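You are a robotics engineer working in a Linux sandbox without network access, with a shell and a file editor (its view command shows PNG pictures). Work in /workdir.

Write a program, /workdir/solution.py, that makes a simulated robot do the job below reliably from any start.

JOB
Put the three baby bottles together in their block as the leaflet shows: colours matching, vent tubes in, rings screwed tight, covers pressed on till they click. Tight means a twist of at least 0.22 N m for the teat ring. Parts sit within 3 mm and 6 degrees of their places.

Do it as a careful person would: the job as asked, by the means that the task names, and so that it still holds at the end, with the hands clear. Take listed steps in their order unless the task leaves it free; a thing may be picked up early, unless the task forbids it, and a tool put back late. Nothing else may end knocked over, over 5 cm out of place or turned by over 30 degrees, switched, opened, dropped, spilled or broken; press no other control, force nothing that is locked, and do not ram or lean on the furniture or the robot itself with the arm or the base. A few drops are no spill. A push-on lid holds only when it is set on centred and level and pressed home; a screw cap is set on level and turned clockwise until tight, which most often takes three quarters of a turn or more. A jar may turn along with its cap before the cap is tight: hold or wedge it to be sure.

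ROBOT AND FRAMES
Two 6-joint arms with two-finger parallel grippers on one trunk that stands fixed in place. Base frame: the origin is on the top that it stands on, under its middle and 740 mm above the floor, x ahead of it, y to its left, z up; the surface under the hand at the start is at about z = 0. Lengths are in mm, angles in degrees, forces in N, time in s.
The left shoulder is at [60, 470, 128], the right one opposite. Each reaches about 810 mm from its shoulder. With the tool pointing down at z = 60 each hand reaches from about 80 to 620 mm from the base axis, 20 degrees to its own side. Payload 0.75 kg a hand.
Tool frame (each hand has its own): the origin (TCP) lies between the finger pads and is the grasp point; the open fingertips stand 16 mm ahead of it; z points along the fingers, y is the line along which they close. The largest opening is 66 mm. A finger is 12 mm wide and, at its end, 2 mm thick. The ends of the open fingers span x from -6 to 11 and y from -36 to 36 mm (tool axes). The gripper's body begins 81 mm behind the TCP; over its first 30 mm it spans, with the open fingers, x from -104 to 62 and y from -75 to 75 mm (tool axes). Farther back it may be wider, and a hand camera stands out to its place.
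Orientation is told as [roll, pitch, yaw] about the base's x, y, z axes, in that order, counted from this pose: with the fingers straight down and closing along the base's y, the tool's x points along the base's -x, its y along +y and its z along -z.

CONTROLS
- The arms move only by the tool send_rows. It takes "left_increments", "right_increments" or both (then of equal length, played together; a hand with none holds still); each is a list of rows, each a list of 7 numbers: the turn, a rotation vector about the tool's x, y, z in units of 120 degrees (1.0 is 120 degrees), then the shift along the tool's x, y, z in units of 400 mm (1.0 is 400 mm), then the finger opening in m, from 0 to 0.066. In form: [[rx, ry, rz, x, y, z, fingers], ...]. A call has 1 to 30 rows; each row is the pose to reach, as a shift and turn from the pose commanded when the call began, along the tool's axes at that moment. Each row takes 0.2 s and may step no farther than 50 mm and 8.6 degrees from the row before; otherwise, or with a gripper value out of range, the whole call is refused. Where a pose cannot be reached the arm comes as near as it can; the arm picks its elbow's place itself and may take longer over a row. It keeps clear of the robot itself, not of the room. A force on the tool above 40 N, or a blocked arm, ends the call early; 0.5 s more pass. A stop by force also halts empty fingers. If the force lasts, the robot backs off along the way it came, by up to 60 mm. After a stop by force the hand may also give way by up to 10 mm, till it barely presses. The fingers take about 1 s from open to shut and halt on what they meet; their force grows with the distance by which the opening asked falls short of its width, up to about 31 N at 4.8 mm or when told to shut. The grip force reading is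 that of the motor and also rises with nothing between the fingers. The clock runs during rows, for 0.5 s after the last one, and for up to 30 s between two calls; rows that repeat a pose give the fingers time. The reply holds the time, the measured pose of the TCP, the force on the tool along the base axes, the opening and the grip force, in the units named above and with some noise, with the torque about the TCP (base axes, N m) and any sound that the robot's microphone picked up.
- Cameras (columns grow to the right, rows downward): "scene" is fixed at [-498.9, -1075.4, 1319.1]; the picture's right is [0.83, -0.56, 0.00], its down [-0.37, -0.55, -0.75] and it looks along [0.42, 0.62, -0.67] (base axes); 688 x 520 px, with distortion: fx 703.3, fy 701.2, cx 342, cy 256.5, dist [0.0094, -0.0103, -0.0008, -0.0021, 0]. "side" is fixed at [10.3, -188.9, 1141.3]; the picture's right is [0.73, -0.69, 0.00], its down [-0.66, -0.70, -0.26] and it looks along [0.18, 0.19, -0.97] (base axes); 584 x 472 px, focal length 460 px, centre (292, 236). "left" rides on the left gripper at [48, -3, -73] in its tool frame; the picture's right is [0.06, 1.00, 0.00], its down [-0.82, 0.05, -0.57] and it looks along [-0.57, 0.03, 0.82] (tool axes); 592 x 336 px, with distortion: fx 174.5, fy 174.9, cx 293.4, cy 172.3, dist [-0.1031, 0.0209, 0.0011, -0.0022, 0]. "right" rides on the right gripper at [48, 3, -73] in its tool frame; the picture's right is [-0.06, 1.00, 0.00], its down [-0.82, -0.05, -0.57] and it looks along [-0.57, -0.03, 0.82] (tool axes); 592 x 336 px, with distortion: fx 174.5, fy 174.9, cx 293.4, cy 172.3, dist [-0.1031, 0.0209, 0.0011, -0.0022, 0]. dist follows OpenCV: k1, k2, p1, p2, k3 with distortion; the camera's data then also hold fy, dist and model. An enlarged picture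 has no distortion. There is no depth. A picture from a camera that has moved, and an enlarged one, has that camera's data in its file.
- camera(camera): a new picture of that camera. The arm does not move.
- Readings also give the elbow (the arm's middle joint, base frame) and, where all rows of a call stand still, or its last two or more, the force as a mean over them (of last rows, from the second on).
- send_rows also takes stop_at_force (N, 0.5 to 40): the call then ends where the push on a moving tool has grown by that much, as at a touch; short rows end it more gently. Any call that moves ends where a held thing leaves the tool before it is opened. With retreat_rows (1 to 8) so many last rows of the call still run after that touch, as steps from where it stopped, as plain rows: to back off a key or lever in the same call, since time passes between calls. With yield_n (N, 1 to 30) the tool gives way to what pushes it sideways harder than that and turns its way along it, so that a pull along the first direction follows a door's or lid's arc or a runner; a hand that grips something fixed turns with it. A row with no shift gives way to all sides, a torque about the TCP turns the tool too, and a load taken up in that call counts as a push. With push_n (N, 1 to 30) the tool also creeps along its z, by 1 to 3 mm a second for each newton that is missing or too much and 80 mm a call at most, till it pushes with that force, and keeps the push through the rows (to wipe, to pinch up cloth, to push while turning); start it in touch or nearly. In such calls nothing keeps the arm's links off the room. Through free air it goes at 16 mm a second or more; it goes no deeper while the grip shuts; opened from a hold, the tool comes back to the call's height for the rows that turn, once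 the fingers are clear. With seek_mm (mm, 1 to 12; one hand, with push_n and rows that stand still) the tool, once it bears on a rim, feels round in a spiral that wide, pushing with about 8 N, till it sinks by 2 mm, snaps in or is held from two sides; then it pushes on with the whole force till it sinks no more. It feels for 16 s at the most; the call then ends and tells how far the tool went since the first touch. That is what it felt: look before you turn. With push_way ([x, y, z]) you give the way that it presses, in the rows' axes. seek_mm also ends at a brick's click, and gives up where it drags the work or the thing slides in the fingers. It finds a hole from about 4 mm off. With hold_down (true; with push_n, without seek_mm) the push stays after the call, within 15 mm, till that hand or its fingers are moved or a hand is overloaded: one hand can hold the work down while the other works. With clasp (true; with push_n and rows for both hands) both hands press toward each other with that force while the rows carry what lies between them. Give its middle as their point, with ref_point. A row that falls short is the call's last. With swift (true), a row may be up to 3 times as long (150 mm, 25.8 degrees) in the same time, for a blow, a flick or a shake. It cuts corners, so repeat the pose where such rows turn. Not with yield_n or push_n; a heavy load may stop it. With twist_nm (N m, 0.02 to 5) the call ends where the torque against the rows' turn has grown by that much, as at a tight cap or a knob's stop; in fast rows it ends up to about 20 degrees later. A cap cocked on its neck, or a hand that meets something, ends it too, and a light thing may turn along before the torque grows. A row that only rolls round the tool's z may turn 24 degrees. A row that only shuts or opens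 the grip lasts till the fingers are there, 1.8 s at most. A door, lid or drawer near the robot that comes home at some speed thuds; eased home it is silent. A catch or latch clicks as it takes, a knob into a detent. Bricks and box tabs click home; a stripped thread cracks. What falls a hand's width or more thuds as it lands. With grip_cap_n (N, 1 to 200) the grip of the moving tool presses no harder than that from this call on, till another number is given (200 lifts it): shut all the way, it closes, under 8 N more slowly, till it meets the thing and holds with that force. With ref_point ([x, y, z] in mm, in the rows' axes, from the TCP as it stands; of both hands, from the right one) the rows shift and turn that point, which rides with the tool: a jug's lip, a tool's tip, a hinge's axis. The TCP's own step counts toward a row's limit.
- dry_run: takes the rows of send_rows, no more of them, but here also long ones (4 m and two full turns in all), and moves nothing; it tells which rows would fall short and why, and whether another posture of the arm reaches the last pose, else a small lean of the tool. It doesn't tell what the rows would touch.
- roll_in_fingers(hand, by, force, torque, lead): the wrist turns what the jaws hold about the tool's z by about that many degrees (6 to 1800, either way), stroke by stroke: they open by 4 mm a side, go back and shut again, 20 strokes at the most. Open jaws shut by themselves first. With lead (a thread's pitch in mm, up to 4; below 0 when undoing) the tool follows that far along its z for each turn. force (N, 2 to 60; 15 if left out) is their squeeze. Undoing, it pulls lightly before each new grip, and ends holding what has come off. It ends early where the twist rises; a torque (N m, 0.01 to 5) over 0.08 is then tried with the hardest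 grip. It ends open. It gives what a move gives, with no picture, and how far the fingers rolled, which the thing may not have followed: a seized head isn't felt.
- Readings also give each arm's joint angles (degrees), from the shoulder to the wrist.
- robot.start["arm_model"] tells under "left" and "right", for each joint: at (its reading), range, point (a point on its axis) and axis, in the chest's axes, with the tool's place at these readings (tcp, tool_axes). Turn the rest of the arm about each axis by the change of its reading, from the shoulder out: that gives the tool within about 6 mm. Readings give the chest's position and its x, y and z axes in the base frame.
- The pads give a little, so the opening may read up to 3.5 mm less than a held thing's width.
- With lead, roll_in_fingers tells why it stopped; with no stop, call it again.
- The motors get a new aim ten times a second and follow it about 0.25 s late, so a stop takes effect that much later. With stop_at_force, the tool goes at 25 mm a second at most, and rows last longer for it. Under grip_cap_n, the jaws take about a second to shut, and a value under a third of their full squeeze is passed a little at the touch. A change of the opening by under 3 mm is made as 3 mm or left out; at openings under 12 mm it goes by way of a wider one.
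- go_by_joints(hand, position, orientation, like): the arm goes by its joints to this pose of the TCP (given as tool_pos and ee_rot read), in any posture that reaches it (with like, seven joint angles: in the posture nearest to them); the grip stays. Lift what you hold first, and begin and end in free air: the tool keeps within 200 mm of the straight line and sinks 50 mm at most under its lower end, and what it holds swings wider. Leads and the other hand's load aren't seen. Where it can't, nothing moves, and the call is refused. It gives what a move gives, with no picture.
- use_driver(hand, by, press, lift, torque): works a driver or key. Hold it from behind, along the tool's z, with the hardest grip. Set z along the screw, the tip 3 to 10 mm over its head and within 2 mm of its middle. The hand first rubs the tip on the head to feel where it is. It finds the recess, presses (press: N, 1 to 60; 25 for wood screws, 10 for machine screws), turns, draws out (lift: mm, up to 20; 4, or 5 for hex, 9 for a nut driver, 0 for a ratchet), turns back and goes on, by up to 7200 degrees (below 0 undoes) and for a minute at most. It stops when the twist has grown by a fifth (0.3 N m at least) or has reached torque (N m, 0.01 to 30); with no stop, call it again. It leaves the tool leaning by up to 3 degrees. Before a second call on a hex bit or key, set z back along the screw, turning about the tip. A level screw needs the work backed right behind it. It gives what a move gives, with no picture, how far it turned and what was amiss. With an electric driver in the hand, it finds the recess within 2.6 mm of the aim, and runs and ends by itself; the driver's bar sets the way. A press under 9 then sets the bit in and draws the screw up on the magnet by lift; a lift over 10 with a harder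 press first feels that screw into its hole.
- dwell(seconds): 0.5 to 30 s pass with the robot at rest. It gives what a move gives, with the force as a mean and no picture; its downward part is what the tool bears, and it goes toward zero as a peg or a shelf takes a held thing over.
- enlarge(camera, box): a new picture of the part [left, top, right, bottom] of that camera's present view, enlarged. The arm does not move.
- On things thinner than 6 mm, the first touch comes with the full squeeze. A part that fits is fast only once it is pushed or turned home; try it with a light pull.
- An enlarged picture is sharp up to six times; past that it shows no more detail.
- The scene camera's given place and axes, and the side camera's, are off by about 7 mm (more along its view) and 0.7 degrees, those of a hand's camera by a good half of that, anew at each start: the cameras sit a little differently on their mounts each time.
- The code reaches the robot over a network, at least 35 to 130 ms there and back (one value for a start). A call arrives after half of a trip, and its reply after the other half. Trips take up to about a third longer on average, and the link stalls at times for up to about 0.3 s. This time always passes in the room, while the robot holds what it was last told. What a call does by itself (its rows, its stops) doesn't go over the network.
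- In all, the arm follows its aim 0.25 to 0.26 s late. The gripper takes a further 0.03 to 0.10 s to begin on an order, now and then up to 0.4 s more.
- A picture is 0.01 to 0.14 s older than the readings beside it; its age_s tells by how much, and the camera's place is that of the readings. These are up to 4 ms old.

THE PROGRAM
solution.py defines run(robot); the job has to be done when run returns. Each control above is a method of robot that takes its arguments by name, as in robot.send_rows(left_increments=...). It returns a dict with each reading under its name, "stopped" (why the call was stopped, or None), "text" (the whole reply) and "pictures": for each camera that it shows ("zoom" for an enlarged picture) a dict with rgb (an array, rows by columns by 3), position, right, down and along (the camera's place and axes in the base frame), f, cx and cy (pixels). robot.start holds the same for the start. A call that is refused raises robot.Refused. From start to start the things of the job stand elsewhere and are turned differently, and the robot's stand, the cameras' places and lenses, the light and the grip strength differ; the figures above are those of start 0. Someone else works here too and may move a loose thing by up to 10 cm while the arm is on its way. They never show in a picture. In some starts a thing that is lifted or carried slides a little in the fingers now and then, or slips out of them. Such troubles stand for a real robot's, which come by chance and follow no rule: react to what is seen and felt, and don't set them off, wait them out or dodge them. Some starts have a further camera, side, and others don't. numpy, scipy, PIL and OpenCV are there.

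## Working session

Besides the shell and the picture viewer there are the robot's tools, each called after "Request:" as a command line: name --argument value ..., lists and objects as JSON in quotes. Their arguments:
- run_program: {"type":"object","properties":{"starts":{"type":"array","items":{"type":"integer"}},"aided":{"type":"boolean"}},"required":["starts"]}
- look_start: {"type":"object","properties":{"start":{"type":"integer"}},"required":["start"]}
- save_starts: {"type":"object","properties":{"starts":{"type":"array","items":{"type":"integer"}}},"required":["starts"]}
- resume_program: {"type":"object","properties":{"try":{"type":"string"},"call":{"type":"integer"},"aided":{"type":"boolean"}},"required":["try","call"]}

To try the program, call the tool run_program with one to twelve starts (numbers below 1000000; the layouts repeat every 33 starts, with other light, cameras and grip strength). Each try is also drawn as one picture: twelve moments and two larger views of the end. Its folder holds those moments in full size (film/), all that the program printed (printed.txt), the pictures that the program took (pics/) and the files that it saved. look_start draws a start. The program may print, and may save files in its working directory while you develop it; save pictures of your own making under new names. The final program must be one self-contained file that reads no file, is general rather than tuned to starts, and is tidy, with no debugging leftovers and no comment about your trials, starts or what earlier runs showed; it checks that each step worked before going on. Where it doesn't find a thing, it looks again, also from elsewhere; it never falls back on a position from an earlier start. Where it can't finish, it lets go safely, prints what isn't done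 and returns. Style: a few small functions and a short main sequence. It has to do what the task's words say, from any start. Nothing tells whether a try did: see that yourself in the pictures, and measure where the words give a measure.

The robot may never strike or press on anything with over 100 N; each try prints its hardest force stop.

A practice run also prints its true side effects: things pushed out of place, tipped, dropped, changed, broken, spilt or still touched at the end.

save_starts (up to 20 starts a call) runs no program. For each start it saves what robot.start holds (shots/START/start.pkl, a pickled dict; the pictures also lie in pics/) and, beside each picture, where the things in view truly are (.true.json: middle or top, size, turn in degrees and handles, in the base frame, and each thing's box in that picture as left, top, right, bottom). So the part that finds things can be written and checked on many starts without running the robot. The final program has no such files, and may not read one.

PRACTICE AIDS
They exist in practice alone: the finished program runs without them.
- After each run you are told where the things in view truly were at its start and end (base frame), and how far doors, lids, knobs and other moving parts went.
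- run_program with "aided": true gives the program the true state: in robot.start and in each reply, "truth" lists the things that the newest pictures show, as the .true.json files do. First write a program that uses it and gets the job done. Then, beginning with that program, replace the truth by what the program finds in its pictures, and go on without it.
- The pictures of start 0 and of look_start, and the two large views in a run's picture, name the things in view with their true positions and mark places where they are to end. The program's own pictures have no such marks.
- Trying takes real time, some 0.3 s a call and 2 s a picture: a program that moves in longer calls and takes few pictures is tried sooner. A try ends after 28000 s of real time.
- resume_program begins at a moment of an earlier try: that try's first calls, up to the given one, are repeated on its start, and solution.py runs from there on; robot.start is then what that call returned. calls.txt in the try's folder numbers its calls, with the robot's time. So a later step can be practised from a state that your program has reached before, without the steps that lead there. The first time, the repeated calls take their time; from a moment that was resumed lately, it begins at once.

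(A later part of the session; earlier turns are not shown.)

```bash
cd /workdir; awk '{printf "%s:%s:%s ", $1,$2,substr($4,1,4)}' runs/046_start226/calls.txt | fold -w 220 | head -60; cat dev/mont.py; sed -n 1,200p dev/dbg.py
```

```text
1:5.8:send 2:11.0:send 3:11.1:came 4:12.3:enla 5:12.7:enla 6:17.5:send 7:17.6:came 8:18.6:enla 9:19.1:enla 10:23.6:send 11:23.6:came 12:24.1:enla 13:24.5:enla 14:28.5:send 15:28.6:came 16:29.2:enla 17:29.6:enla 18:35.9:s
end 19:36.0:came 20:36.4:enla 21:36.6:enla 22:42.2:send 23:47.6:send 24:47.7:came 25:48.0:enla 26:48.3:enla 27:52.9:send 28:53.0:came 29:53.4:enla 30:53.6:enla 31:58.0:send 32:58.1:came 33:58.3:enla 34:58.5:enla 35:63.0:
send 36:63.1:came 37:63.3:enla 38:63.4:enla 39:70.1:send 40:70.2:came 41:70.5:enla 42:70.7:enla 43:76.4:send 44:81.2:send 45:81.3:came 46:81.5:enla 47:81.7:enla 48:86.6:send 49:93.3:send 50:96.1:send 51:96.2:came 52:96.4
:enla 53:96.6:enla 54:103.5:send 55:106.3:send 56:110.1:send 57:110.2:came 58:113.2:send 59:113.3:came 60:116.2:send 61:117.7:send 62:120.7:send 63:120.8:came 64:126.5:send 65:126.7:came 66:129.8:send 67:129.9:came 68:13
3.0:send 69:135.6:send 70:135.7:came 71:138.4:send 72:142.8:send 73:146.6:send 74:151.2:send 75:151.3:came 76:152.5:send 77:155.5:send 78:155.6:came 79:160.5:send 80:160.6:came 81:163.5:send 82:163.6:came 83:166.5:send 8
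4:168.3:send 85:171.3:send 86:171.4:came 87:176.7:send 88:176.8:came 89:179.9:send 90:180.0:came 91:183.2:send 92:185.8:send 93:185.9:came 94:190.0:send 95:194.0:send 96:198.6:send 97:198.7:came 98:200.0:send 99:203.0:se
nd 100:203.1:came 101:209.8:send 102:209.9:came 103:212.8:send 104:212.9:came 105:215.8:send 106:217.0:send 107:220.0:send 108:220.1:came 109:226.9:send 110:228.6:send 111:228.7:came 112:231.8:send 113:231.9:came 114:235
.0:send 115:237.8:send 116:237.9:came 117:240.7:send 118:244.9:send 119:248.7:send 120:248.8:came 121:252.7:send 122:257.3:send 123:257.4:came 124:259.0:send 125:262.0:send 126:262.1:came 127:268.2:send 128:268.3:came 12
9:271.2:send 130:271.3:came 131:274.2:send 132:275.6:send 133:278.6:send 134:278.7:came 135:283.9:send 136:284.0:came 137:287.2:send 138:287.3:came 139:290.4:send 140:293.6:send 141:293.7:came 142:294.9:send 143:297.9:se
nd 144:298.0:came 145:302.6:send 146:302.7:came 147:305.6:send 148:305.7:came 149:308.6:send 150:310.2:send 151:313.2:send 152:313.3:came 153:318.3:send 154:319.5:send 155:320.5:send 156:326.0:send 157:326.1:came 158:326
.5:enla 159:326.8:enla 160:332.8:send 161:332.9:came 162:333.2:enla 163:333.4:enla 164:337.7:send 165:337.8:came 166:338.1:enla 167:338.3:enla 168:342.6:send 169:342.7:came 170:343.0:enla 171:343.3:enla 172:347.7:send 17
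3:347.8:came 174:348.0:enla 175:348.2:enla 176:352.6:send 177:352.8:came 178:353.1:enla 179:353.4:enla 180:359.6:send 181:359.8:came 182:360.1:enla 183:360.2:enla 184:365.8:send 185:371.0:send 186:371.1:came 187:371.4:en
la 188:371.6:enla 189:375.8:send 190:375.9:came 191:376.1:enla 192:376.3:enla 193:380.5:send 194:380.6:came 195:380.8:enla 196:380.9:enla 197:385.1:send 198:385.2:came 199:385.4:enla 200:385.6:enla 201:392.2:send 202:392
.3:came 203:392.6:enla 204:392.8:enla 205:398.4:send 206:404.4:send 207:404.6:came 208:404.8:enla 209:405.0:enla 210:410.3:send 211:410.4:came 212:410.8:enla 213:411.0:enla 214:415.3:send 215:415.4:came 216:415.7:enla 21
7:415.9:enla 218:420.4:send 219:420.4:came 220:420.8:enla 221:421.0:enla 222:425.4:send 223:425.5:came 224:425.7:enla 225:425.8:enla 226:429.9:send 227:430.0:came 228:430.2:enla 229:430.3:enla 230:435.8:send 231:435.9:ca
me 232:436.1:enla 233:436.3:enla 234:441.1:send 235:447.4:send 236:447.5:came 237:447.8:enla 238:448.0:enla 239:452.4:send 240:452.5:came 241:452.7:enla 242:452.9:enla 243:457.2:send 244:457.2:came 245:457.4:enla 246:457
.6:enla 247:461.6:send 248:461.8:came 249:461.9:enla 250:462.1:enla 251:467.5:send 252:467.6:came 253:467.8:enla 254:468.0:enla 255:473.0:send 256:473.1:came 257:473.3:enla 258:473.5:enla 259:479.7:send 260:486.3:send 26
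1:487.9:send 262:488.0:came 263:488.2:enla 264:488.4:enla 265:492.0:send 266:492.1:came 267:492.3:enla 268:492.5:enla 269:497.0:send 270:497.1:came 271:497.3:enla 272:497.6:enla 273:501.9:send 274:502.0:came 275:502.2:en
la 276:502.4:enla 277:506.9:send 278:507.0:came 279:507.2:enla 280:507.3:enla 281:512.8:send 282:512.9:came 283:513.2:enla 284:513.3:enla 285:520.0:send 286:521.2:send 287:527.8:send 288:529.0:send 289:529.1:came 290:529
.4:enla 291:529.7:enla 292:534.3:send 293:534.4:came 294:534.6:enla 295:534.8:enla 296:539.1:send 297:539.2:came 298:539.4:enla 299:539.5:enla 300:544.0:send 301:544.1:came 302:544.3:enla 303:544.4:enla 304:550.0:send 30
5:550.1:came 306:550.4:enla 307:550.6:enla 308:557.2:send 309:558.5:send 310:565.1:send 311:569.3:send 312:569.4:came 313:569.7:enla 314:569.9:enla 315:576.6:send 316:581.0:send 317:581.1:came 318:581.4:enla 319:581.6:en
la 320:586.1:send 321:586.1:came 322:586.5:enla 323:586.7:enla 324:593.4:send 325:596.4:send 326:596.5:came 327:596.8:enla 328:597.0:enla 329:604.0:send 330:609.0:send 331:609.1:came 332:609.3:enla 333:609.5:enla 334:616
.6:send 335:623.2:send 336:624.8:send 337:624.9:came 338:625.3:enla 339:625.6:enla 340:632.4:send 341:633.4:send 342:633.5:came 343:634.9:send 344:636.3:send 345:639.3:send 346:645.1:send 347:645.2:came 348:645.6:enla 34
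9:646.0:enla 350:652.0:send 351:652.1:came 352:652.4:enla 353:652.7:enla 354:657.3:send 355:657.4:came 356:657.7:enla 357:657.9:enla 358:662.1:send 359:662.2:came 360:662.5:enla 361:662.8:enla 362:667.2:send 363:667.3:ca
me 364:667.5:enla 365:667.7:enla 366:672.0:send 367:672.1:came 368:672.4:enla 369:672.7:enla 370:678.9:send 371:679.0:came 372:679.3:enla 373:679.5:enla 374:685.1:send 375:690.3:send 376:690.4:came 377:690.6:enla 378:690
.8:enla 379:695.0:send 380:695.1:came 381:695.3:enla 382:695.5:enla 383:699.8:send 384:699.9:came 385:700.1:enla 386:700.2:enla 387:704.9:send 388:705.0:came 389:705.2:enla 390:705.3:enla 391:712.0:send 392:712.1:came 39
3:712.4:enla 394:712.5:enla 395:718.2:send 396:723.9:send 397:724.0:came 398:724.2:enla 399:724.5:enla 400:730.4:send 401:730.5:came 402:730.9:enla 403:731.2:enla 404:736.2:send 405:736.3:came 406:736.7:enla 407:736.9:en
la 408:741.4:send 409:741.4:came 410:741.8:enla 411:742.1:enla 412:746.5:send 413:746.6:came 414:746.8:enla 415:747.0:enla 416:751.1:send 417:751.2:came 418:751.3:enla 419:751.5:enla 420:757.0:send 421:757.0:came 422:757
.3:enla 423:757.6:enla 424:762.5:send 425:768.8:send 426:768.8:came 427:769.2:enla 428:769.4:enla 429:773.9:send 430:774.0:came 431:774.2:enla 432:774.4:enla 433:778.7:send 434:778.8:came 435:778.9:enla 436:779.1:enla 43
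7:783.2:send 438:783.3:came 439:783.5:enla 440:783.6:enla 441:789.1:send 442:789.2:came 443:789.4:enla 444:789.5:enla 445:794.3:send 446:798.9:send 447:799.0:came 448:799.2:enla 449:799.5:enla 450:805.2:send 451:805.3:ca
me 452:805.6:enla 453:805.8:enla 454:810.5:send 455:810.6:came 456:810.8:enla 457:811.0:enla 458:815.5:send 459:815.6:came 460:815.8:enla 461:816.1:enla 462:820.4:send 463:820.5:came 464:820.7:enla 465:821.0:enla 466:825
.5:send 467:825.6:came 468:825.8:enla 469:826.1:enla 470:831.6:send 471:831.7:came 472:832.0:enla 473:832.1:enla 474:838.8:send 475:840.0:send 476:846.6:send 477:847.8:send 478:847.9:came 479:848.3:enla 480:848.6:enla 48
1:853.1:send 482:853.2:came 483:853.5:enla 484:853.7:enla 485:858.0:send 486:858.1:came 487:858.3:enla 488:858.5:enla 489:863.0:send 490:863.1:came 491:863.3:enla 492:863.5:enla 493:869.0:send 494:869.1:came 495:869.4:en
la 496:869.6:enla 497:876.2:send 498:877.5:send 499:884.1:send 500:886.9:send 501:887.0:came 502:887.3:enla 503:887.5:enla 504:894.4:send 505:899.4:send 506:899.5:came 507:899.8:enla 508:900.1:enla 509:904.6:send 510:904
.7:came 511:905.0:enla 512:905.2:enla 513:909.7:send 514:909.8:came 515:910.1:enla 516:910.4:enla 517:914.8:send 518:914.9:came 519:915.1:enla 520:915.3:enla 521:919.3:send 522:919.4:came 523:919.5:enla 524:919.7:enla 52
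5:925.1:send 526:925.2:came 527:925.5:enla 528:925.7:enla 529:930.7:send 530:936.5:send 531:936.6:came 532:936.8:enla 533:937.0:enla 534:941.5:send 535:941.6:came 536:941.8:enla 537:942.0:enla 538:946.3:send 539:946.4:ca
me 540:946.6:enla 541:946.9:enla 542:950.8:send 543:950.9:came 544:951.1:enla 545:951.3:enla 546:956.7:send 547:956.8:came 548:957.0:enla 549:957.2:enla 550:962.3:send 551:968.9:send 552:969.7:send 553:969.8:came 554:970
.1:enla 555:970.4:enla 556:977.2:send 557:982.2:send 558:982.3:came 559:982.5:enla 560:982.8:enla 561:989.6:send 562:996.2:send 563:997.8:send 564:997.9:came 565:998.3:enla 566:998.6:enla 567:1003.1:send 568:1003.2:came 
569:1003.5:enla 570:1003.8:enla 571:1008.2:send 572:1008.3:came 573:1008.6:enla 574:1008.8:enla 575:1013.1:send 576:1013.2:came 577:1013.5:enla 578:1013.6:enla 579:1019.1:send 580:1019.2:came 581:1019.4:enla 582:1019.5:e
nla 583:1026.2:send 584:1029.2:send 585:1035.8:send 586:1039.6:send 587:1039.7:came 588:1039.9:enla 589:1040.1:enla 590:1044.7:send 591:1044.9:came 592:1045.1:enla 593:1045.3:enla 594:1049.6:send 595:1049.7:came 596:1049
.9:enla 597:1050.0:enla 598:1054.3:send 599:1054.4:came 600:1054.5:enla 601:1054.7:enla 602:1060.1:send 603:1060.2:came 604:1060.4:enla 605:1060.6:enla 606:1061.8:send 607:1062.7:send 608:1063.9:send 609:1070.6:send 610:
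1073.6:send import sys,cv2,numpy as np
cols=int(sys.argv[1]); W=int(sys.argv[2]); ims=[]
for f in sys.argv[3:]:
    im=cv2.imread(f); im=cv2.resize(im,(W,int(im.shape[0]*W/im.shape[1])),interpolation=cv2.INTER_AREA); cv2.putText(im,f.split('/')[-1][:-4],(3,12),0,.4,(0,255,0),1); ims.append(im)
rows=[]
for i in range(0,len(ims),cols):
    r=ims[i:i+cols]; h=max(x.shape[0] for x in r); r=[np.pad(x,((0,h-x.shape[0]),(0,0),(0,0))) for x in r]; r+=[r[0]*0]*(cols-len(r)); rows.append(np.hstack(r))
cv2.imwrite('/workdir/v/a.png',np.vstack(rows))


# ================================================================ development harness
import time, traceback, pickle, os, sys
np.set_printoptions(precision=1, suppress=True, linewidth=220)
NAMES={'tube stand':'stand','bottle leaflet':'leaflet','bottle block':'block','vented bottle':'bottle','teat ring':'ring','teat cover':'cover','vent tube':'tube'}
MID=dict(stand=42,leaflet=0,block=15,bottle=56,ring=26.5,cover=24.5,tube=42.5)
class D: depth=0; n=0; clock=0; truth=[]; fits=[]; scene=None; log=None; step=0; rec=[]; quiet=False; t0=time.time(); troubles=[]; events=[]; inside=0
def log(*a): print('#%d %.0fs'%(D.n,D.clock)+'  '*D.depth,*a,file=D.log,flush=True)
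def name(x):
    if isinstance(x,Thing): return '%s%s'%(x.kind,x.colour[0].upper() if x.kind in('bottle','ring') else D.scene.parts(x.kind).index(x) if x.kind in('tube','cover') else '')
    if isinstance(x,Arm): return x.side
    if isinstance(x,np.ndarray): return str(x[:3,3])+'t%.0f'%tilt(x@DOWN if x[2,2]<0 else x) if x.shape==(4,4) else str(x) if x.size<7 else ''
    if isinstance(x,(int,float,str)): return str(x)
    if callable(x): return x.__name__
    return ''
class Wrap:
    def __init__(s,robot): s.robot=robot; s.start=robot.start; s.Refused=robot.Refused; D.truth=robot.start.get('truth',[])
    def __getstate__(s): return {}
    def __getattr__(s,nm):
        if nm.startswith('__') or nm=='robot': raise AttributeError
        def f(**k):
            if D.n>=CAP: raise SystemError('call cap')
            r=getattr(s.robot,nm)(**k); D.n+=1; D.clock=r.get('clock',D.clock); D.last=r
            D.rec.append((nm,k,{a:(b if a!='pictures' else {c:{e:g for e,g in d.items() if e!='rgb'} for c,d in b.items()}) for a,b in r.items()}))
            if r.get('truth'): D.truth=r['truth']
            if nm=='send_rows':
                side='left' if 'left_increments' in k else 'right'
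                extra=[l for l in r['text'].split('\n') if (not l.startswith(('clock','left','right','chest')) or 'out of reach' in l) and l.strip()]
                log('. %s%d p%s F%s Tz%.2f gap%.1f'%(side[0],len(k[side+'_increments']),np.array(r[side+'_tool_pos']),np.round(r[side+'_wrist_force']).astype(int),r[side+'_torque'][2],r[side+'_finger_gap']),{a:b for a,b in k.items() if 'incr' not in a} or '',' | '.join(extra)[:200])
            return r
        return f
def truth_list(truth):
    out=[]
    for t in truth:
        if t['name'] not in NAMES: continue
        k=NAMES[t['name']]; c=np.array(t['centre'],float)
        if k=='leaflet': c=carry(pose(c*[1,1,0],(0,0,t['yaw'])),(0,-96.5,0))
        out.append((k,c,t))
    return out
def err(t):
    c=carry(t.pose(),(0,0,MID[t.kind])); L=[u for u in truth_list(D.truth) if u[0]==t.kind]
    if not L: return ''
    u=min(L,key=lambda u:norm(u[1]-c)); return ' e%s t%.0f/%d'%(np.round(c-u[1]).astype(int),tilt(t.pose()),u[2]['tilt'])
def overlay(view,fits,k=1.5):
    im=np.clip(view.image[:,:,::-1],0,255)*(.6+.4*view.open[:,:,None]); im=cv2.resize(im.astype(np.uint8),None,fx=k,fy=k,interpolation=cv2.INTER_CUBIC)
    for th,f in fits:
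        if hasattr(f.edges,'weight'):
            for u,w in zip(f.edges.pixels,f.edges.weight): cv2.circle(im,tuple(np.int32(((u+.5)*k-.5)*16)),13,((0,255,255) if th.seen else (255,128,0)) if w>.4 else (0,0,255),-1,cv2.LINE_AA,4)
            if th.kind!='fingers': cv2.putText(im,'%s %.2f'%(name(th),f.share),tuple(np.int32(f.edges.pixels.max(0)*k)),0,.38,(255,255,0),1)
    cv2.putText(im,'#%d'%D.n,(4,16),0,.55,(255,255,255),2)
    return im
def traced(fn):
    @functools.wraps(fn)
    def g(*a,**k):
        log('>',fn.__name__,' '.join(filter(None,map(name,a)))); D.depth+=1
        try: r=fn(*a,**k)
        except Trouble as e:
            if not hasattr(e,'told'): e.told=True; log('!! TROUBLE',e); D.troubles.append('#%d %s'%(D.n,e))
            raise
        finally: D.depth-=1
        if isinstance(r,(bool,np.bool_)): log('<',r)
        return r
    return g
def patch():
    G=globals()
    for nm in TRACE:
        if '.' in nm: c,m=nm.split('.'); hasattr(G[c],m) and setattr(G[c],m,traced(getattr(G[c],m)))
        elif nm in G: G[nm]=traced(G[nm])
    fit0,accept0,look0,trim0,insist0,init0=Scene.fit,Scene.accept,Scene.look,Arm.home_in,insist,Scene.__init__
    def init(s,*a): D.scene=s; init0(s,*a)
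    def fit(s,view,thing,*a,**k): f=fit0(s,view,thing,*a,**k); D.fits[thing]=f; return f
    def accept(s,view,thing,f): D.fits[thing]=f; accept0(s,view,thing,f)
    def look(s,arm,*a,**k):
        D.fits={}; before={t:t.credit for t in s.things}; v=look0(s,arm,*a,**k); cv2.imwrite('o%04d.jpg'%D.n,overlay(v,D.fits.items()),[1,88]); out=[]
        for t,f in D.fits.items():
            if t.kind=='fingers': continue
            near=norm((t.place()-carry(arm.tool.pose(),(0,0,20)))[:2])<75 or t is arm.held; changed=bool(before[t])!=bool(t.credit) or t.credit<before[t]
            if near or changed:
                L=inv(arm.tool.pose())@t.pose() if t is arm.held else t.local if t.parent else t.pose()
                out.append('%s%s%s %.2f v%.1f s%.1f %s%s%s'%('' if t.seen else '-',name(t),'(c%d>%d)'%(before[t],t.credit) if changed else '',f.share,f.shown,getattr(f,'stretch',0),L[:3,3],' ax%s'%(L[:2,2]/DEG) if t.parent else '',err(t)))
        log('look',arm.side[0],'; '.join(out)); return v
    def trim(s,T,point,*a):
        m0=s.miss(T,point); trim0(s,T,point,*a); log('home',m0,'->',s.miss(T,point))
    feel0,let0=feel_down,let_go
    def low(scene,arm,T,point,*a):
        f0=arm.follow
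        m=__import__('re').search(r'start(\d+)',os.getcwd()); fails=FAILS.get(int(m[1]) if m else -1,{})
        if fails.get(arm.held.kind,0)>0 and arm.held.holder and norm(carry(T,point)-arm.held.holder.pose()[:3,:3]@arm.held.seat[:3,3]-arm.held.holder.place())<90: fails[arm.held.kind]-=1; raise Trouble('forced failure')
        def f(*b): f0(*b); log('   at',arm.miss(T,point),'lead',a[1][:2])
        arm.follow=f
        try: return feel0(scene,arm,T,point,*a)
        finally: del arm.follow
    def let(scene,arm,holder=None):
        if arm.held: log('LOWER',name(arm.held),'[]',True)
        return let0(scene,arm,holder)
    G['feel_down'],G['let_go']=low,let
    travel0=Scene.travel; m=__import__('re').search(r'start(\d+)',os.getcwd()); drops=dict(DROPS.get(int(m[1]) if m else -1,{})); log('cwd',os.getcwd(),drops)
    def travel(s,arm,T):
        if arm.held and arm.held.kind in drops:
            part=drops.pop(arm.held.kind); log('FORCED DROP',name(arm.held),part)
            if part: q=route(arm,T,s.obstacles(),135); arm.follow([q[0],q[0]+part*(q[1]-q[0])])
            arm.open_to(66); arm.opening=0; arm.send([arm.aim]*8); raise Trouble('the arm stopped: forced drop')
        return travel0(s,arm,T)
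    Scene.travel=travel
    def ins(scene,step,*a):
        if D.step<SKIP: D.step+=1; return
        pickle.dump(scene,open('ck%d.pkl'%D.step,'wb')); log('=== step',D.step,step,'real %.0f'%(time.time()-D.t0)); D.step+=1
        if D.step>STOP: raise Trouble('stop')
        return insist0(scene,step,*a)
    def flags():
        S=D.scene; return [(t.handled,S.things.index(t.holder) if t.holder else None,t.seat,t.play,t.fitted,t in S.sought) for t in S.things]
    def event(cls,m):
        f0=getattr(cls,m)
        def f(s,*a):
            code=lambda x:('T',D.scene.things.index(x)) if isinstance(x,Thing) else ('A',D.scene.arms.index(x)) if isinstance(x,Arm) else ('L',len(x)) if m=='look' and isinstance(x,list) and isinstance(x[0],Thing) else ('V',x)
            top=not D.inside; D.inside+=1
            if top and hasattr(D.scene,'things'): D.events.append((D.n,m,[('A',D.scene.arms.index(s))] if cls is Arm else [code(x) for x in a],flags() if m=='look' else None))
            try: return f0(s,*a)
            finally: D.inside-=1
        setattr(cls,m,f)
    Scene.fit,Scene.accept,Scene.look,Arm.home_in,G['insist'],Scene.__init__=fit,accept,look,trim,ins,init
    event(Arm,'take')
    for m in 'look lose doubt expect shake grasp release settle'.split(): event(Scene,m)
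TRACE='peek sight check_load reach_for pick put let_go install stroke screw click_on recover inspect Scene.park Scene.travel Scene.lose fit_next withdraw'.split()
real_run=run; SKIP=0; STOP=99; CAP=1000; DROPS={}; FAILS={}; RESUME=None
def run(robot):
    D.log=open('log.txt','w'); patch(); w=Wrap(robot)
    if RESUME:
        class U(pickle.Unpickler):
            def find_class(s,m,n): return globals()[n] if n in globals() and not m.startswith('numpy') else super().find_class(m,n)
        S=D.scene=U(open(RESUME,'rb')).load(); S.robot=w
        for a in S.arms: a.robot=w
        Scene.__new__=lambda c,*a:S; Scene.__init__=lambda *a:None
    try: real_run(w)
    except Exception: log(traceback.format_exc()); print(traceback.format_exc()[-500:])
    finally:
        pickle.dump((robot.start,D.rec,D.events),open('rec.pkl','wb'))
        print('calls %d clock %.0f real %.0f steps %d troubles %d'%(D.n,D.clock,time.time()-D.t0,D.step,len(D.troubles)),'; '.join(D.troubles)[:300])
```

```bash
cd /workdir; cat src/45_search*; cat dev/rp.py
```

```text
# ---------------------------------------------------------------- finding things in a picture

# For each kind: the height of its middle, the tilts at which it can rest, the least share of its edges to be met.
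MIDDLE = dict(block=30, stand=84, leaflet=0, bottle=54, tube=72, ring=9, cover=25)
RESTS = dict(bottle=(0, 90), tube=(0, 78.5), ring=(0, 117), cover=(0, 90, 180))
CONVINCING = dict(block=.7, stand=.82, leaflet=.85, bottle=.58, tube=.63, ring=.61, cover=.72)


def resting(kind, lean):
    """The pose of a thing that rests on the table at this tilt, with its middle over the origin."""
    T = spin(1, lean) @ pose(-MIDDLE[kind] * UP)
    return shifted(T, -UP * carry(T, surface(kind) if lean else [(0, 0, 0)])[:, 2].min())


def unexplained(view, points, others):
    """Those of these points that lie neither in a known thing nor in line with one."""
    for kind, T in others:
        behind = points + (0 if kind in BOXES else 80) * unit(points - view.eye)
        points = points[~blocks_view(kind, T, behind, view.eye) & (distance(kind, T, points) > 4)]
    return points


def stands_apart(view, kind, T, others):
    """Whether a thing at this pose is neither inside a known thing nor just a picture of one."""
    if kind in BODIES and room_for(carry(T, surface(kind)), others).min() < -9:
        return False
    return len(unexplained(view, carry(T, [MIDDLE[kind] * UP]), others)) > 0


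def spots_for(view, thing, height, step):
    """The points at this height where the picture shows the thing's colour."""
    bounds = np.s_[300:640:step, -400:400:step] if thing.kind == 'leaflet' else np.s_[-90:660:step, -740:720:step]
    spots = np.mgrid[bounds].reshape(2, -1).T
    spots = np.c_[spots, np.full(len(spots), height)]
    if thing.kind == 'leaflet':
        return spots
    shows = view.share(thing.colour) * view.open * (view.pale() if thing.colour == 'white' else 1)
    shows = cv2.dilate(shows, np.ones((int(view.focal[0] * dict(bottle=.17, ring=.08).get(thing.kind, .012)),) * 2))
    return spots[(sample(shows, view.project(spots)) > .5) & (unit(view.eye - spots)[:, 2] > .6)]


def contrast(view, thing, poses, width):
    """For each pose, how far the thing's colour lies inside its outline and not outside."""
    pieces = outline(thing, np.array([0, -50, 2000.] if thing.kind in BOXES else [250., 0, 350]))
    points, out = (np.vstack([p[i] for p in pieces if p[0] == thing.colour]) for i in (1, 2))
    points, out = (a[::len(a) // 30 + 1] for a in (points, out))
    inner, outer = (view.project(carry(poses, points + side * out)) for side in (-min(width, 3), width))
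    share = view.share(thing.colour)
    if thing.colour == 'white':
        brighter = (sample(view.hsv[2], inner) + 1) / (sample(view.hsv[2], outer) + 1)
        score = sample(share, inner) * ramp(brighter, 1.03, 1.2)
    else:
        score = np.maximum(sample(share, inner) - sample(share, outer), 0)
    return (score * sample(view.open, outer)).mean(1)


def likely_poses(view, thing, lean, others):
    """A few rough poses at which the picture may show the thing, resting at this tilt."""
    rest, step = resting(thing.kind, lean), 8 if thing.kind in BOXES else 4
    spots = unexplained(view, spots_for(view, thing, carry(rest, MIDDLE[thing.kind] * UP)[2], step), others)
    yaws = (np.arange(-115, -64, 3) if thing.kind == 'leaflet' else np.arange(0, 180, 5) if thing.kind in BOXES
            else np.arange(0, 360, 10) if lean % 180 else np.zeros(1))
    poses = shifted(spin(2, yaws) @ rest, spots[:, None] * LEVEL).reshape(-1, 4, 4)
    if not len(poses):
        return
    if thing.kind in BODIES:
        eye = np.einsum('ni,nij->nj', view.eye - poses[:, :3, 3], poses[:, :3, :3])
        poses = poses @ spin(2, np.arctan2(eye[:, 1], eye[:, 0]) / DEG)
    scores = np.concatenate([contrast(view, thing, poses[i:i + 4000], step) for i in range(0, len(poses), 4000)])
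    middles = carry(poses, [MIDDLE[thing.kind] * UP])[:, 0]
    for _ in range(7):
        best = np.argmax(scores)
        if scores[best] < .2:
            return
        yield poses[best]
        scores[norm(middles - middles[best]) < 4 * step] = 0


def search(view, thing, others, leans, riders):
    """The best convincing fit of the thing on the table, with what rides on it, if this picture has one."""
    askew = 5 if len(leans) > 1 else 2.5
    spread, best, most = np.diag([6, 6, 6, askew, askew, 4]) ** 2, None, 0
    in_sight = .4 if riders else .52 if thing.kind in ('leaflet', 'tube') else .68
    for lean in leans:
        for T in likely_poses(view, thing, lean, others):
            if thing.kind == 'block' and T[:3, 0] @ thing.pose()[:3, 0] < 0:
                T = T @ spin(2, 180)
            fit = Fit(view, thing, T, spread, others + [(kind, T @ local) for kind, local in riders])
            convincing = fit.share > thing.convincing * (.85 if riders else 1) and fit.shown > in_sight
            if convincing and fit.stretch < 4.5 and stands_apart(view, thing.kind, fit.T, others):
                merit = fit.share * (2 + fit.shown) - fit.stretch / 20
                best, most = (fit, merit) if merit > most else (best, most)
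    return best
"""offline replay of a recorded run with the present core"""
import sys,glob,os,pickle,json
sys.path.insert(0,'/workdir/dev')
src=open('/workdir/dev/core.py').read()+open('/workdir/dev/dbg.py').read()
exec(compile(src,'core+dbg','exec'))
class Fake:
    def __init__(s,run):
        s.dir='/workdir/runs/'+run; s.start,s.rec,s.events=pickle.load(open(s.dir+'/rec.pkl','rb'))
        files=sorted((f for f in glob.glob(s.dir+'/pics/*.png') if not os.path.basename(f).startswith('000_')),key=lambda f:int(os.path.basename(f).split('_')[0]))
        ns=[i+1 for i,r in enumerate(s.rec) if r[0] in('camera','enlarge')]; assert len(ns)==len(files),(len(ns),len(files)); s.file=dict(zip(ns,files))
    def reply(s,**k):
        r=s.rec[s.n][2]; s.n+=1; D.n=s.n; D.truth=r.get('truth') or D.truth
        return dict(r,pictures={c:dict(p,rgb=cv2.imread(s.file[s.n])[:,:,::-1].copy()) for c,p in r['pictures'].items()})
    camera=enlarge=reply
def replay(run,stop=1e9,hook=None,draw=(),first=0):
    R=Fake(run); S=D.scene=Scene(R); fits={}
    fit0,acc0=S.fit,S.accept
    def fit(view,t,*a,**k): fits[t]=f=fit0(view,t,*a,**k); return f
    def acc(view,t,f): fits[t]=f; acc0(view,t,f)
    S.fit,S.accept=fit,acc
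    dec=lambda c:S.things[c[1]] if c[0]=='T' else S.arms[c[1]] if c[0]=='A' else S.sought if c[0]=='L' else c[1]
    for n,m,args,*fl in R.events:
        if n>stop: break
        if fl and fl[0]:
            for t,(t.handled,h,t.seat,t.play,t.fitted,_) in zip(S.things,fl[0]): t.holder=None if h is None else S.things[h]
            S.sought=[t for t,f in zip(S.things,fl[0]) if f[-1]]
        a=[dec(c) for c in args]
        if m=='take':
            if n: a[0].take(R.rec[n-1][2])
        elif m=='look':
            R.n=n; fits.clear(); v=S.look(*a)
            if n+1 in draw: cv2.imwrite('/tmp/r%04d.jpg'%(n+1),overlay(v,fits.items(),2),[1,92])
            if hook: hook(S,n+1,a[0],v,fits,R)
        else: getattr(S,m)(*a)
    return S
def evec(t):
    c=carry(t.pose(),(0,0,MID[t.kind])); L=[u for u in truth_list(D.truth) if u[0]==t.kind]
    if not L: return np.full(3,np.nan),np.nan
    u=min(L,key=lambda u:norm(u[1]-c)); return c-u[1],u[2]['tilt']
```

```bash
cd /workdir; python3 - <<'E'
import glob,os
run='runs/046_start226'
calls=[l.split() for l in open(run+'/calls.txt')]
ns=[int(c[0]) for c in calls if c[3] in('camera','enlarge')]
files=sorted((f for f in glob.glob(run+'/pics/*.png') if not os.path.basename(f).startswith('000_')),key=lambda f:int(os.path.basename(f).split('_')[0]))
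print(len(ns),len(files))
m=dict(zip(ns,files))
print(' '.join('%d=%s'%(n,os.path.basename(f)[:-4]) for n,f in m.items() if 115<n<190 or 330<n<352))
import subprocess
subprocess.run(['python3','dev/mont.py','3','592']+[m[n] for n in (123,134,141,144,146,148,152,157,158,159,161,162)])
E
cat runs/046_start226/pics/010_left.json
```

```text
378 378
116=145_left 120=150_left 123=154_left 126=157_left 128=159_left 130=162_left 134=166_left 136=168_left 138=171_left 141=174_left 144=177_left 146=180_left 148=182_left 152=186_left 157=192_left 158=193_zoom 159=194_zoom 161=196_left 162=197_zoom 163=198_zoom 165=201_left 166=202_zoom 167=203_zoom 169=205_left 170=206_zoom 171=207_zoom 173=209_left 174=210_zoom 175=211_zoom 177=213_left 178=214_zoom 179=215_zoom 181=218_left 182=219_zoom 183=220_zoom 186=223_right 187=224_zoom 188=225_zoom 331=377_left 332=378_zoom 333=379_zoom 337=383_left 338=384_zoom 339=385_zoom 342=389_left 347=394_left 348=395_zoom 349=396_zoom 351=398_left
{"position": [272.4, 323.5, 369.0], "right": [0.4987, 0.8665, -0.0205], "down": [0.6048, -0.3309, 0.7244], "along": [0.6208, -0.3736, -0.6892], "f": 174.5, "cx": 293.4, "cy": 172.3, "fy": 174.9, "dist": [-0.1031, 0.0209, 0.0011, -0.0022, 0], "model": "radial", "age_s": 0.041}
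```

View /workdir/v/a.png

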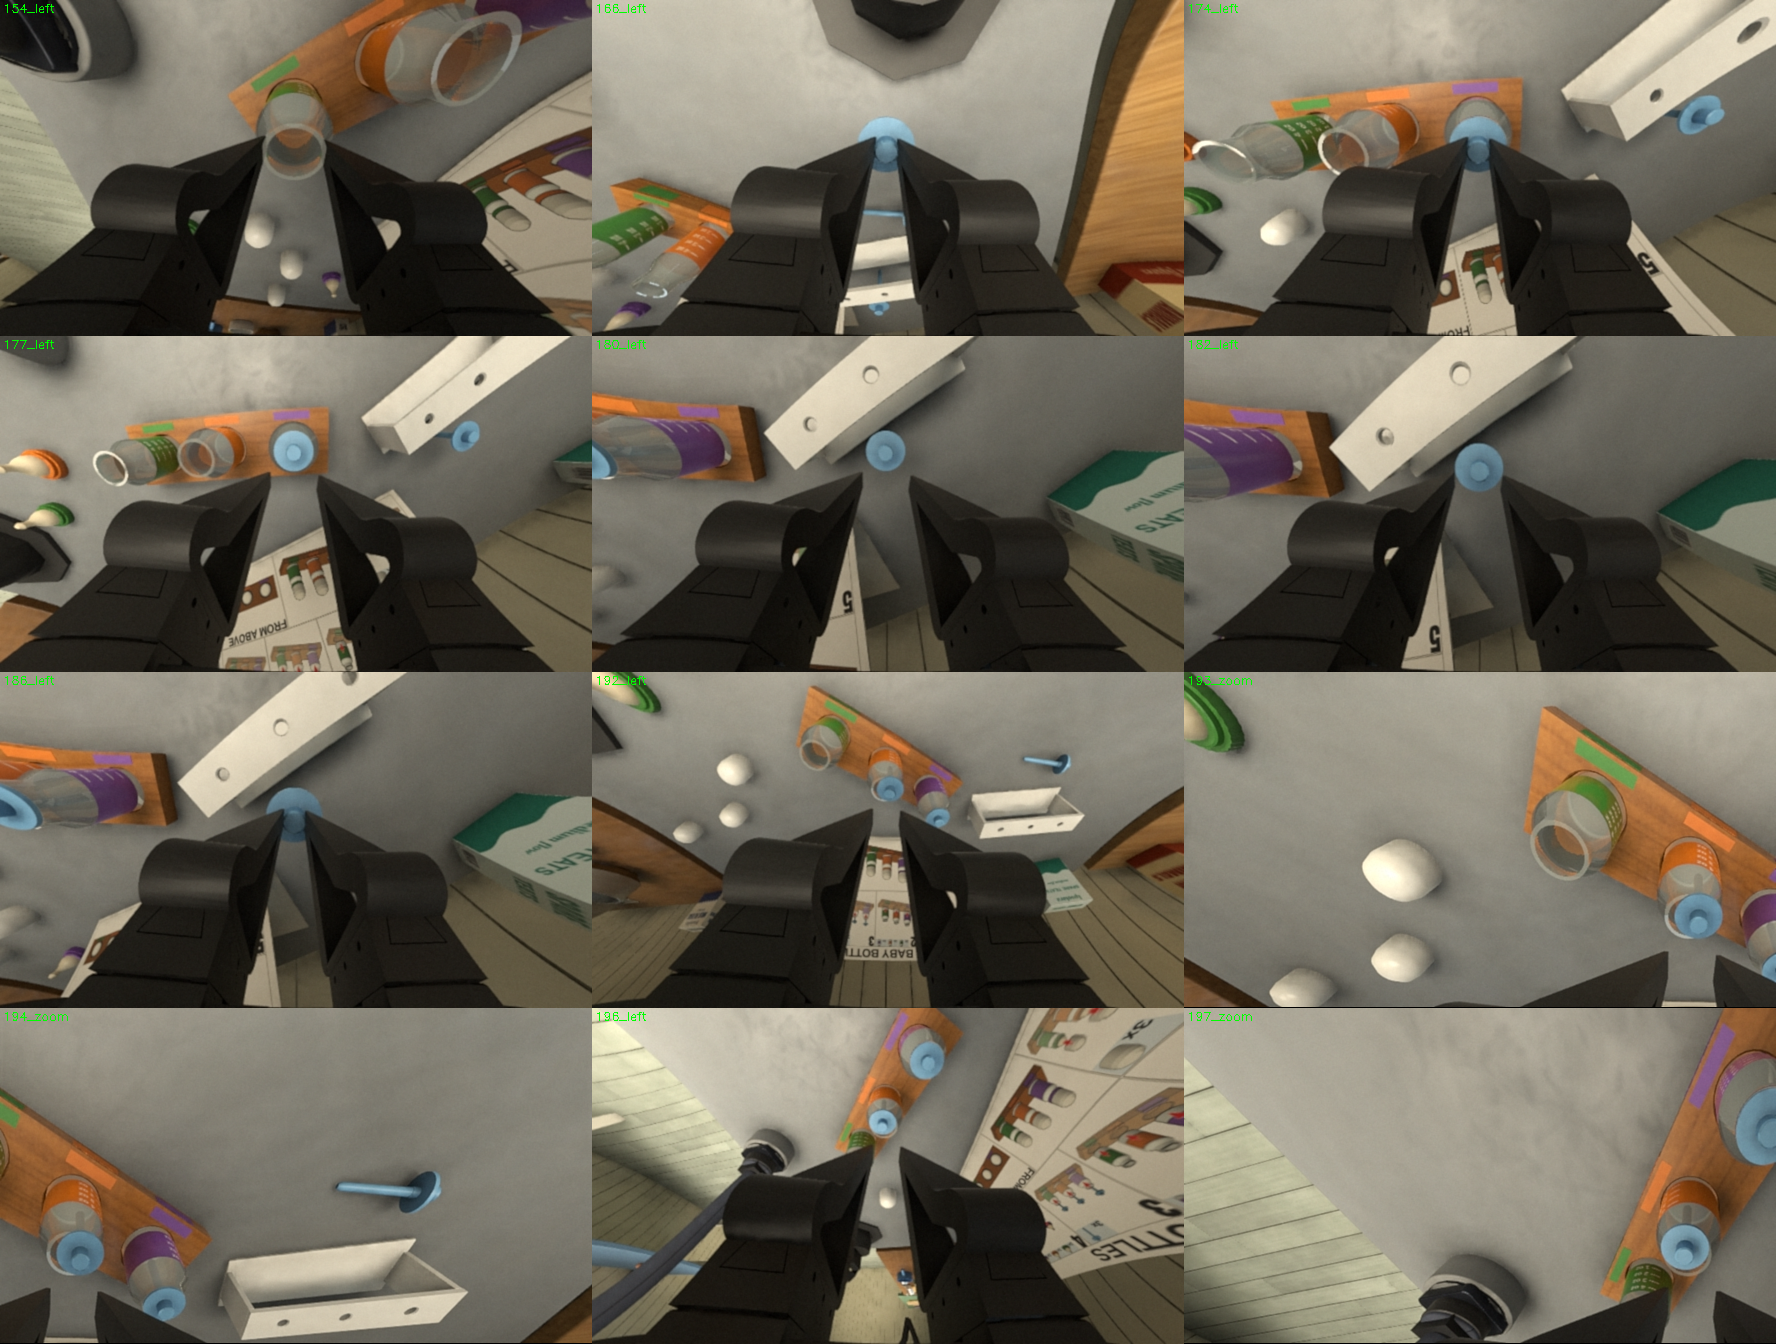

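```bash
cd /workdir; grep -h -o "TROUBLE .*" runs/0[2-4]*/log.txt | sed 's/[0-9.]\+/N/g' | sort | uniq -c | sort -rn | head -30; grep -n -i "slip\|left the\|leaves\|lost" runs/0[1-4]*/log.txt | grep -v "FORCED" | cut -c1-260 | head -40; ls runs | wc -l; ls runs/*/log.txt | wc -l
```

```text
     34 TROUBLE a ring does not go onto its seat
     16 TROUBLE forced failure
     10 TROUBLE a bottle does not go onto its seat
      9 TROUBLE the fingers missed a tube
      9 TROUBLE a block is not where it was
      8 TROUBLE not found: block
      8 TROUBLE a cover has tipped in the fingers
      7 TROUBLE there is nowhere to put a tube
      7 TROUBLE a tube has slipped
      7 TROUBLE a cover has slipped
      7 TROUBLE a cover cannot be grasped
      6 TROUBLE a bottle is not where it was
      5 TROUBLE a ring is not where it was
      5 TROUBLE a pose is out of reach
      4 TROUBLE the right arm has met something
      4 TROUBLE the fingers missed the ledge of a ring
      4 TROUBLE the arm stopped: forced drop
      4 TROUBLE a cover is not where it was
      3 TROUBLE the left arm has met something
      3 TROUBLE a ring is not tight
      2 TROUBLE the left arm stopped: stopped in row N (left hand): the held thing left the tool; the commanded pose is now the measured one
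      2 TROUBLE the fingers missed a ring
      2 TROUBLE a tube does not sit right
      2 TROUBLE a move was refused: row N steps farther than a row can; nothing moved
      1 TROUBLE the right arm stopped: stopped in row N (right hand): the force on the tool passed its limit at N N (the readings are from after the stop); the commanded pose is now the measured one
      1 TROUBLE the left arm stopped: stopped in row N (left hand): the force on the tool passed its limit at N N (the readings are from after the stop); the commanded pose is now the measured one
      1 TROUBLE a tube is nowhere to be seen
      1 TROUBLE a tube has turned in the fingers
      1 TROUBLE a ring has turned in the fingers
      1 TROUBLE a ring has tipped in the fingers
runs/021_start0/log.txt:824:#489 595s         . l8 p[285.9 205.3 305.7] F[-2  2 -2] Tz0.05 gap0.0  heard: thud | stops so far: 1, the hardest at 52 N | stopped in row 6 (left hand): the held thing left the tool; the commanded pose is now the measured one
runs/021_start0/log.txt:825:#489 595s         !! TROUBLE the left arm stopped: stopped in row 6 (left hand): the held thing left the tool; the commanded pose is now the measured one
runs/021_start2/log.txt:881:#538 775s       !! TROUBLE a cover has slipped
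runs/021_start2/log.txt:1043:#630 871s       !! TROUBLE a cover has slipped
runs/021_start3/log.txt:330:#190 230s       !! TROUBLE a bottle has slipped
runs/021_start4/log.txt:941:#557 736s       !! TROUBLE a cover has slipped
runs/021_start4/log.txt:1025:#603 781s       !! TROUBLE a cover has slipped
runs/021_start4/log.txt:1038:#608 785s       !! TROUBLE a cover has slipped
runs/021_start4/log.txt:1051:#613 789s       !! TROUBLE a cover has slipped
runs/021_start4/log.txt:1064:#618 793s       !! TROUBLE a cover has slipped
runs/021_start5/log.txt:364:#203 256s       !! TROUBLE a tube has slipped
runs/021_start5/log.txt:377:#208 261s       !! TROUBLE a tube has slipped
runs/021_start5/log.txt:393:#215 268s       !! TROUBLE a tube has slipped
runs/021_start5/log.txt:409:#222 277s       !! TROUBLE a tube has slipped
runs/021_start5/log.txt:425:#229 286s       !! TROUBLE a tube has slipped
runs/021_start5/log.txt:445:#239 295s       !! TROUBLE a tube has slipped
runs/021_start5/log.txt:464:#248 304s       !! TROUBLE a tube has slipped
runs/024_start5/log.txt:1524:#984 1945s     . l1 p[268.4  -7.4 152.9] F[ 3 -8  2] Tz0.01 gap0.0 {'grip_cap_n': 200} stopped in row 1 (left hand): the held thing left the tool; the commanded pose is now the measured one
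runs/041_start67/log.txt:37:#33 613s . r2 p[ 307.  -134.8  139.1] F[-1 -2 -1] Tz0.01 gap0.0  stopped in row 2 (right hand): the held thing left the tool; the commanded pose is now the measured one
runs/041_start67/log.txt:38:#34 614s . r2 p[ 307.  -133.8  139.2] F[-1 -2 -1] Tz0.00 gap0.0  stopped in row 1 (right hand): the held thing left the tool; the commanded pose is now the measured one
runs/045_start84/log.txt:319:#166 367s       . l12 p[237.  353.3  84.5] F[ 1 -1 -1] Tz0.04 gap0.0  stopped in row 8 (left hand): the held thing left the tool; the commanded pose is now the measured one
runs/045_start84/log.txt:320:#166 367s       !! TROUBLE the left arm stopped: stopped in row 8 (left hand): the held thing left the tool; the commanded pose is now the measured one
runs/045_start84/log.txt:556:#316 744s     . l3 p[262.7   6.3 139.6] F[ 3 -7  3] Tz-0.02 gap0.0  stopped in row 3 (left hand): the held thing left the tool; the commanded pose is now the measured one
102
61
```

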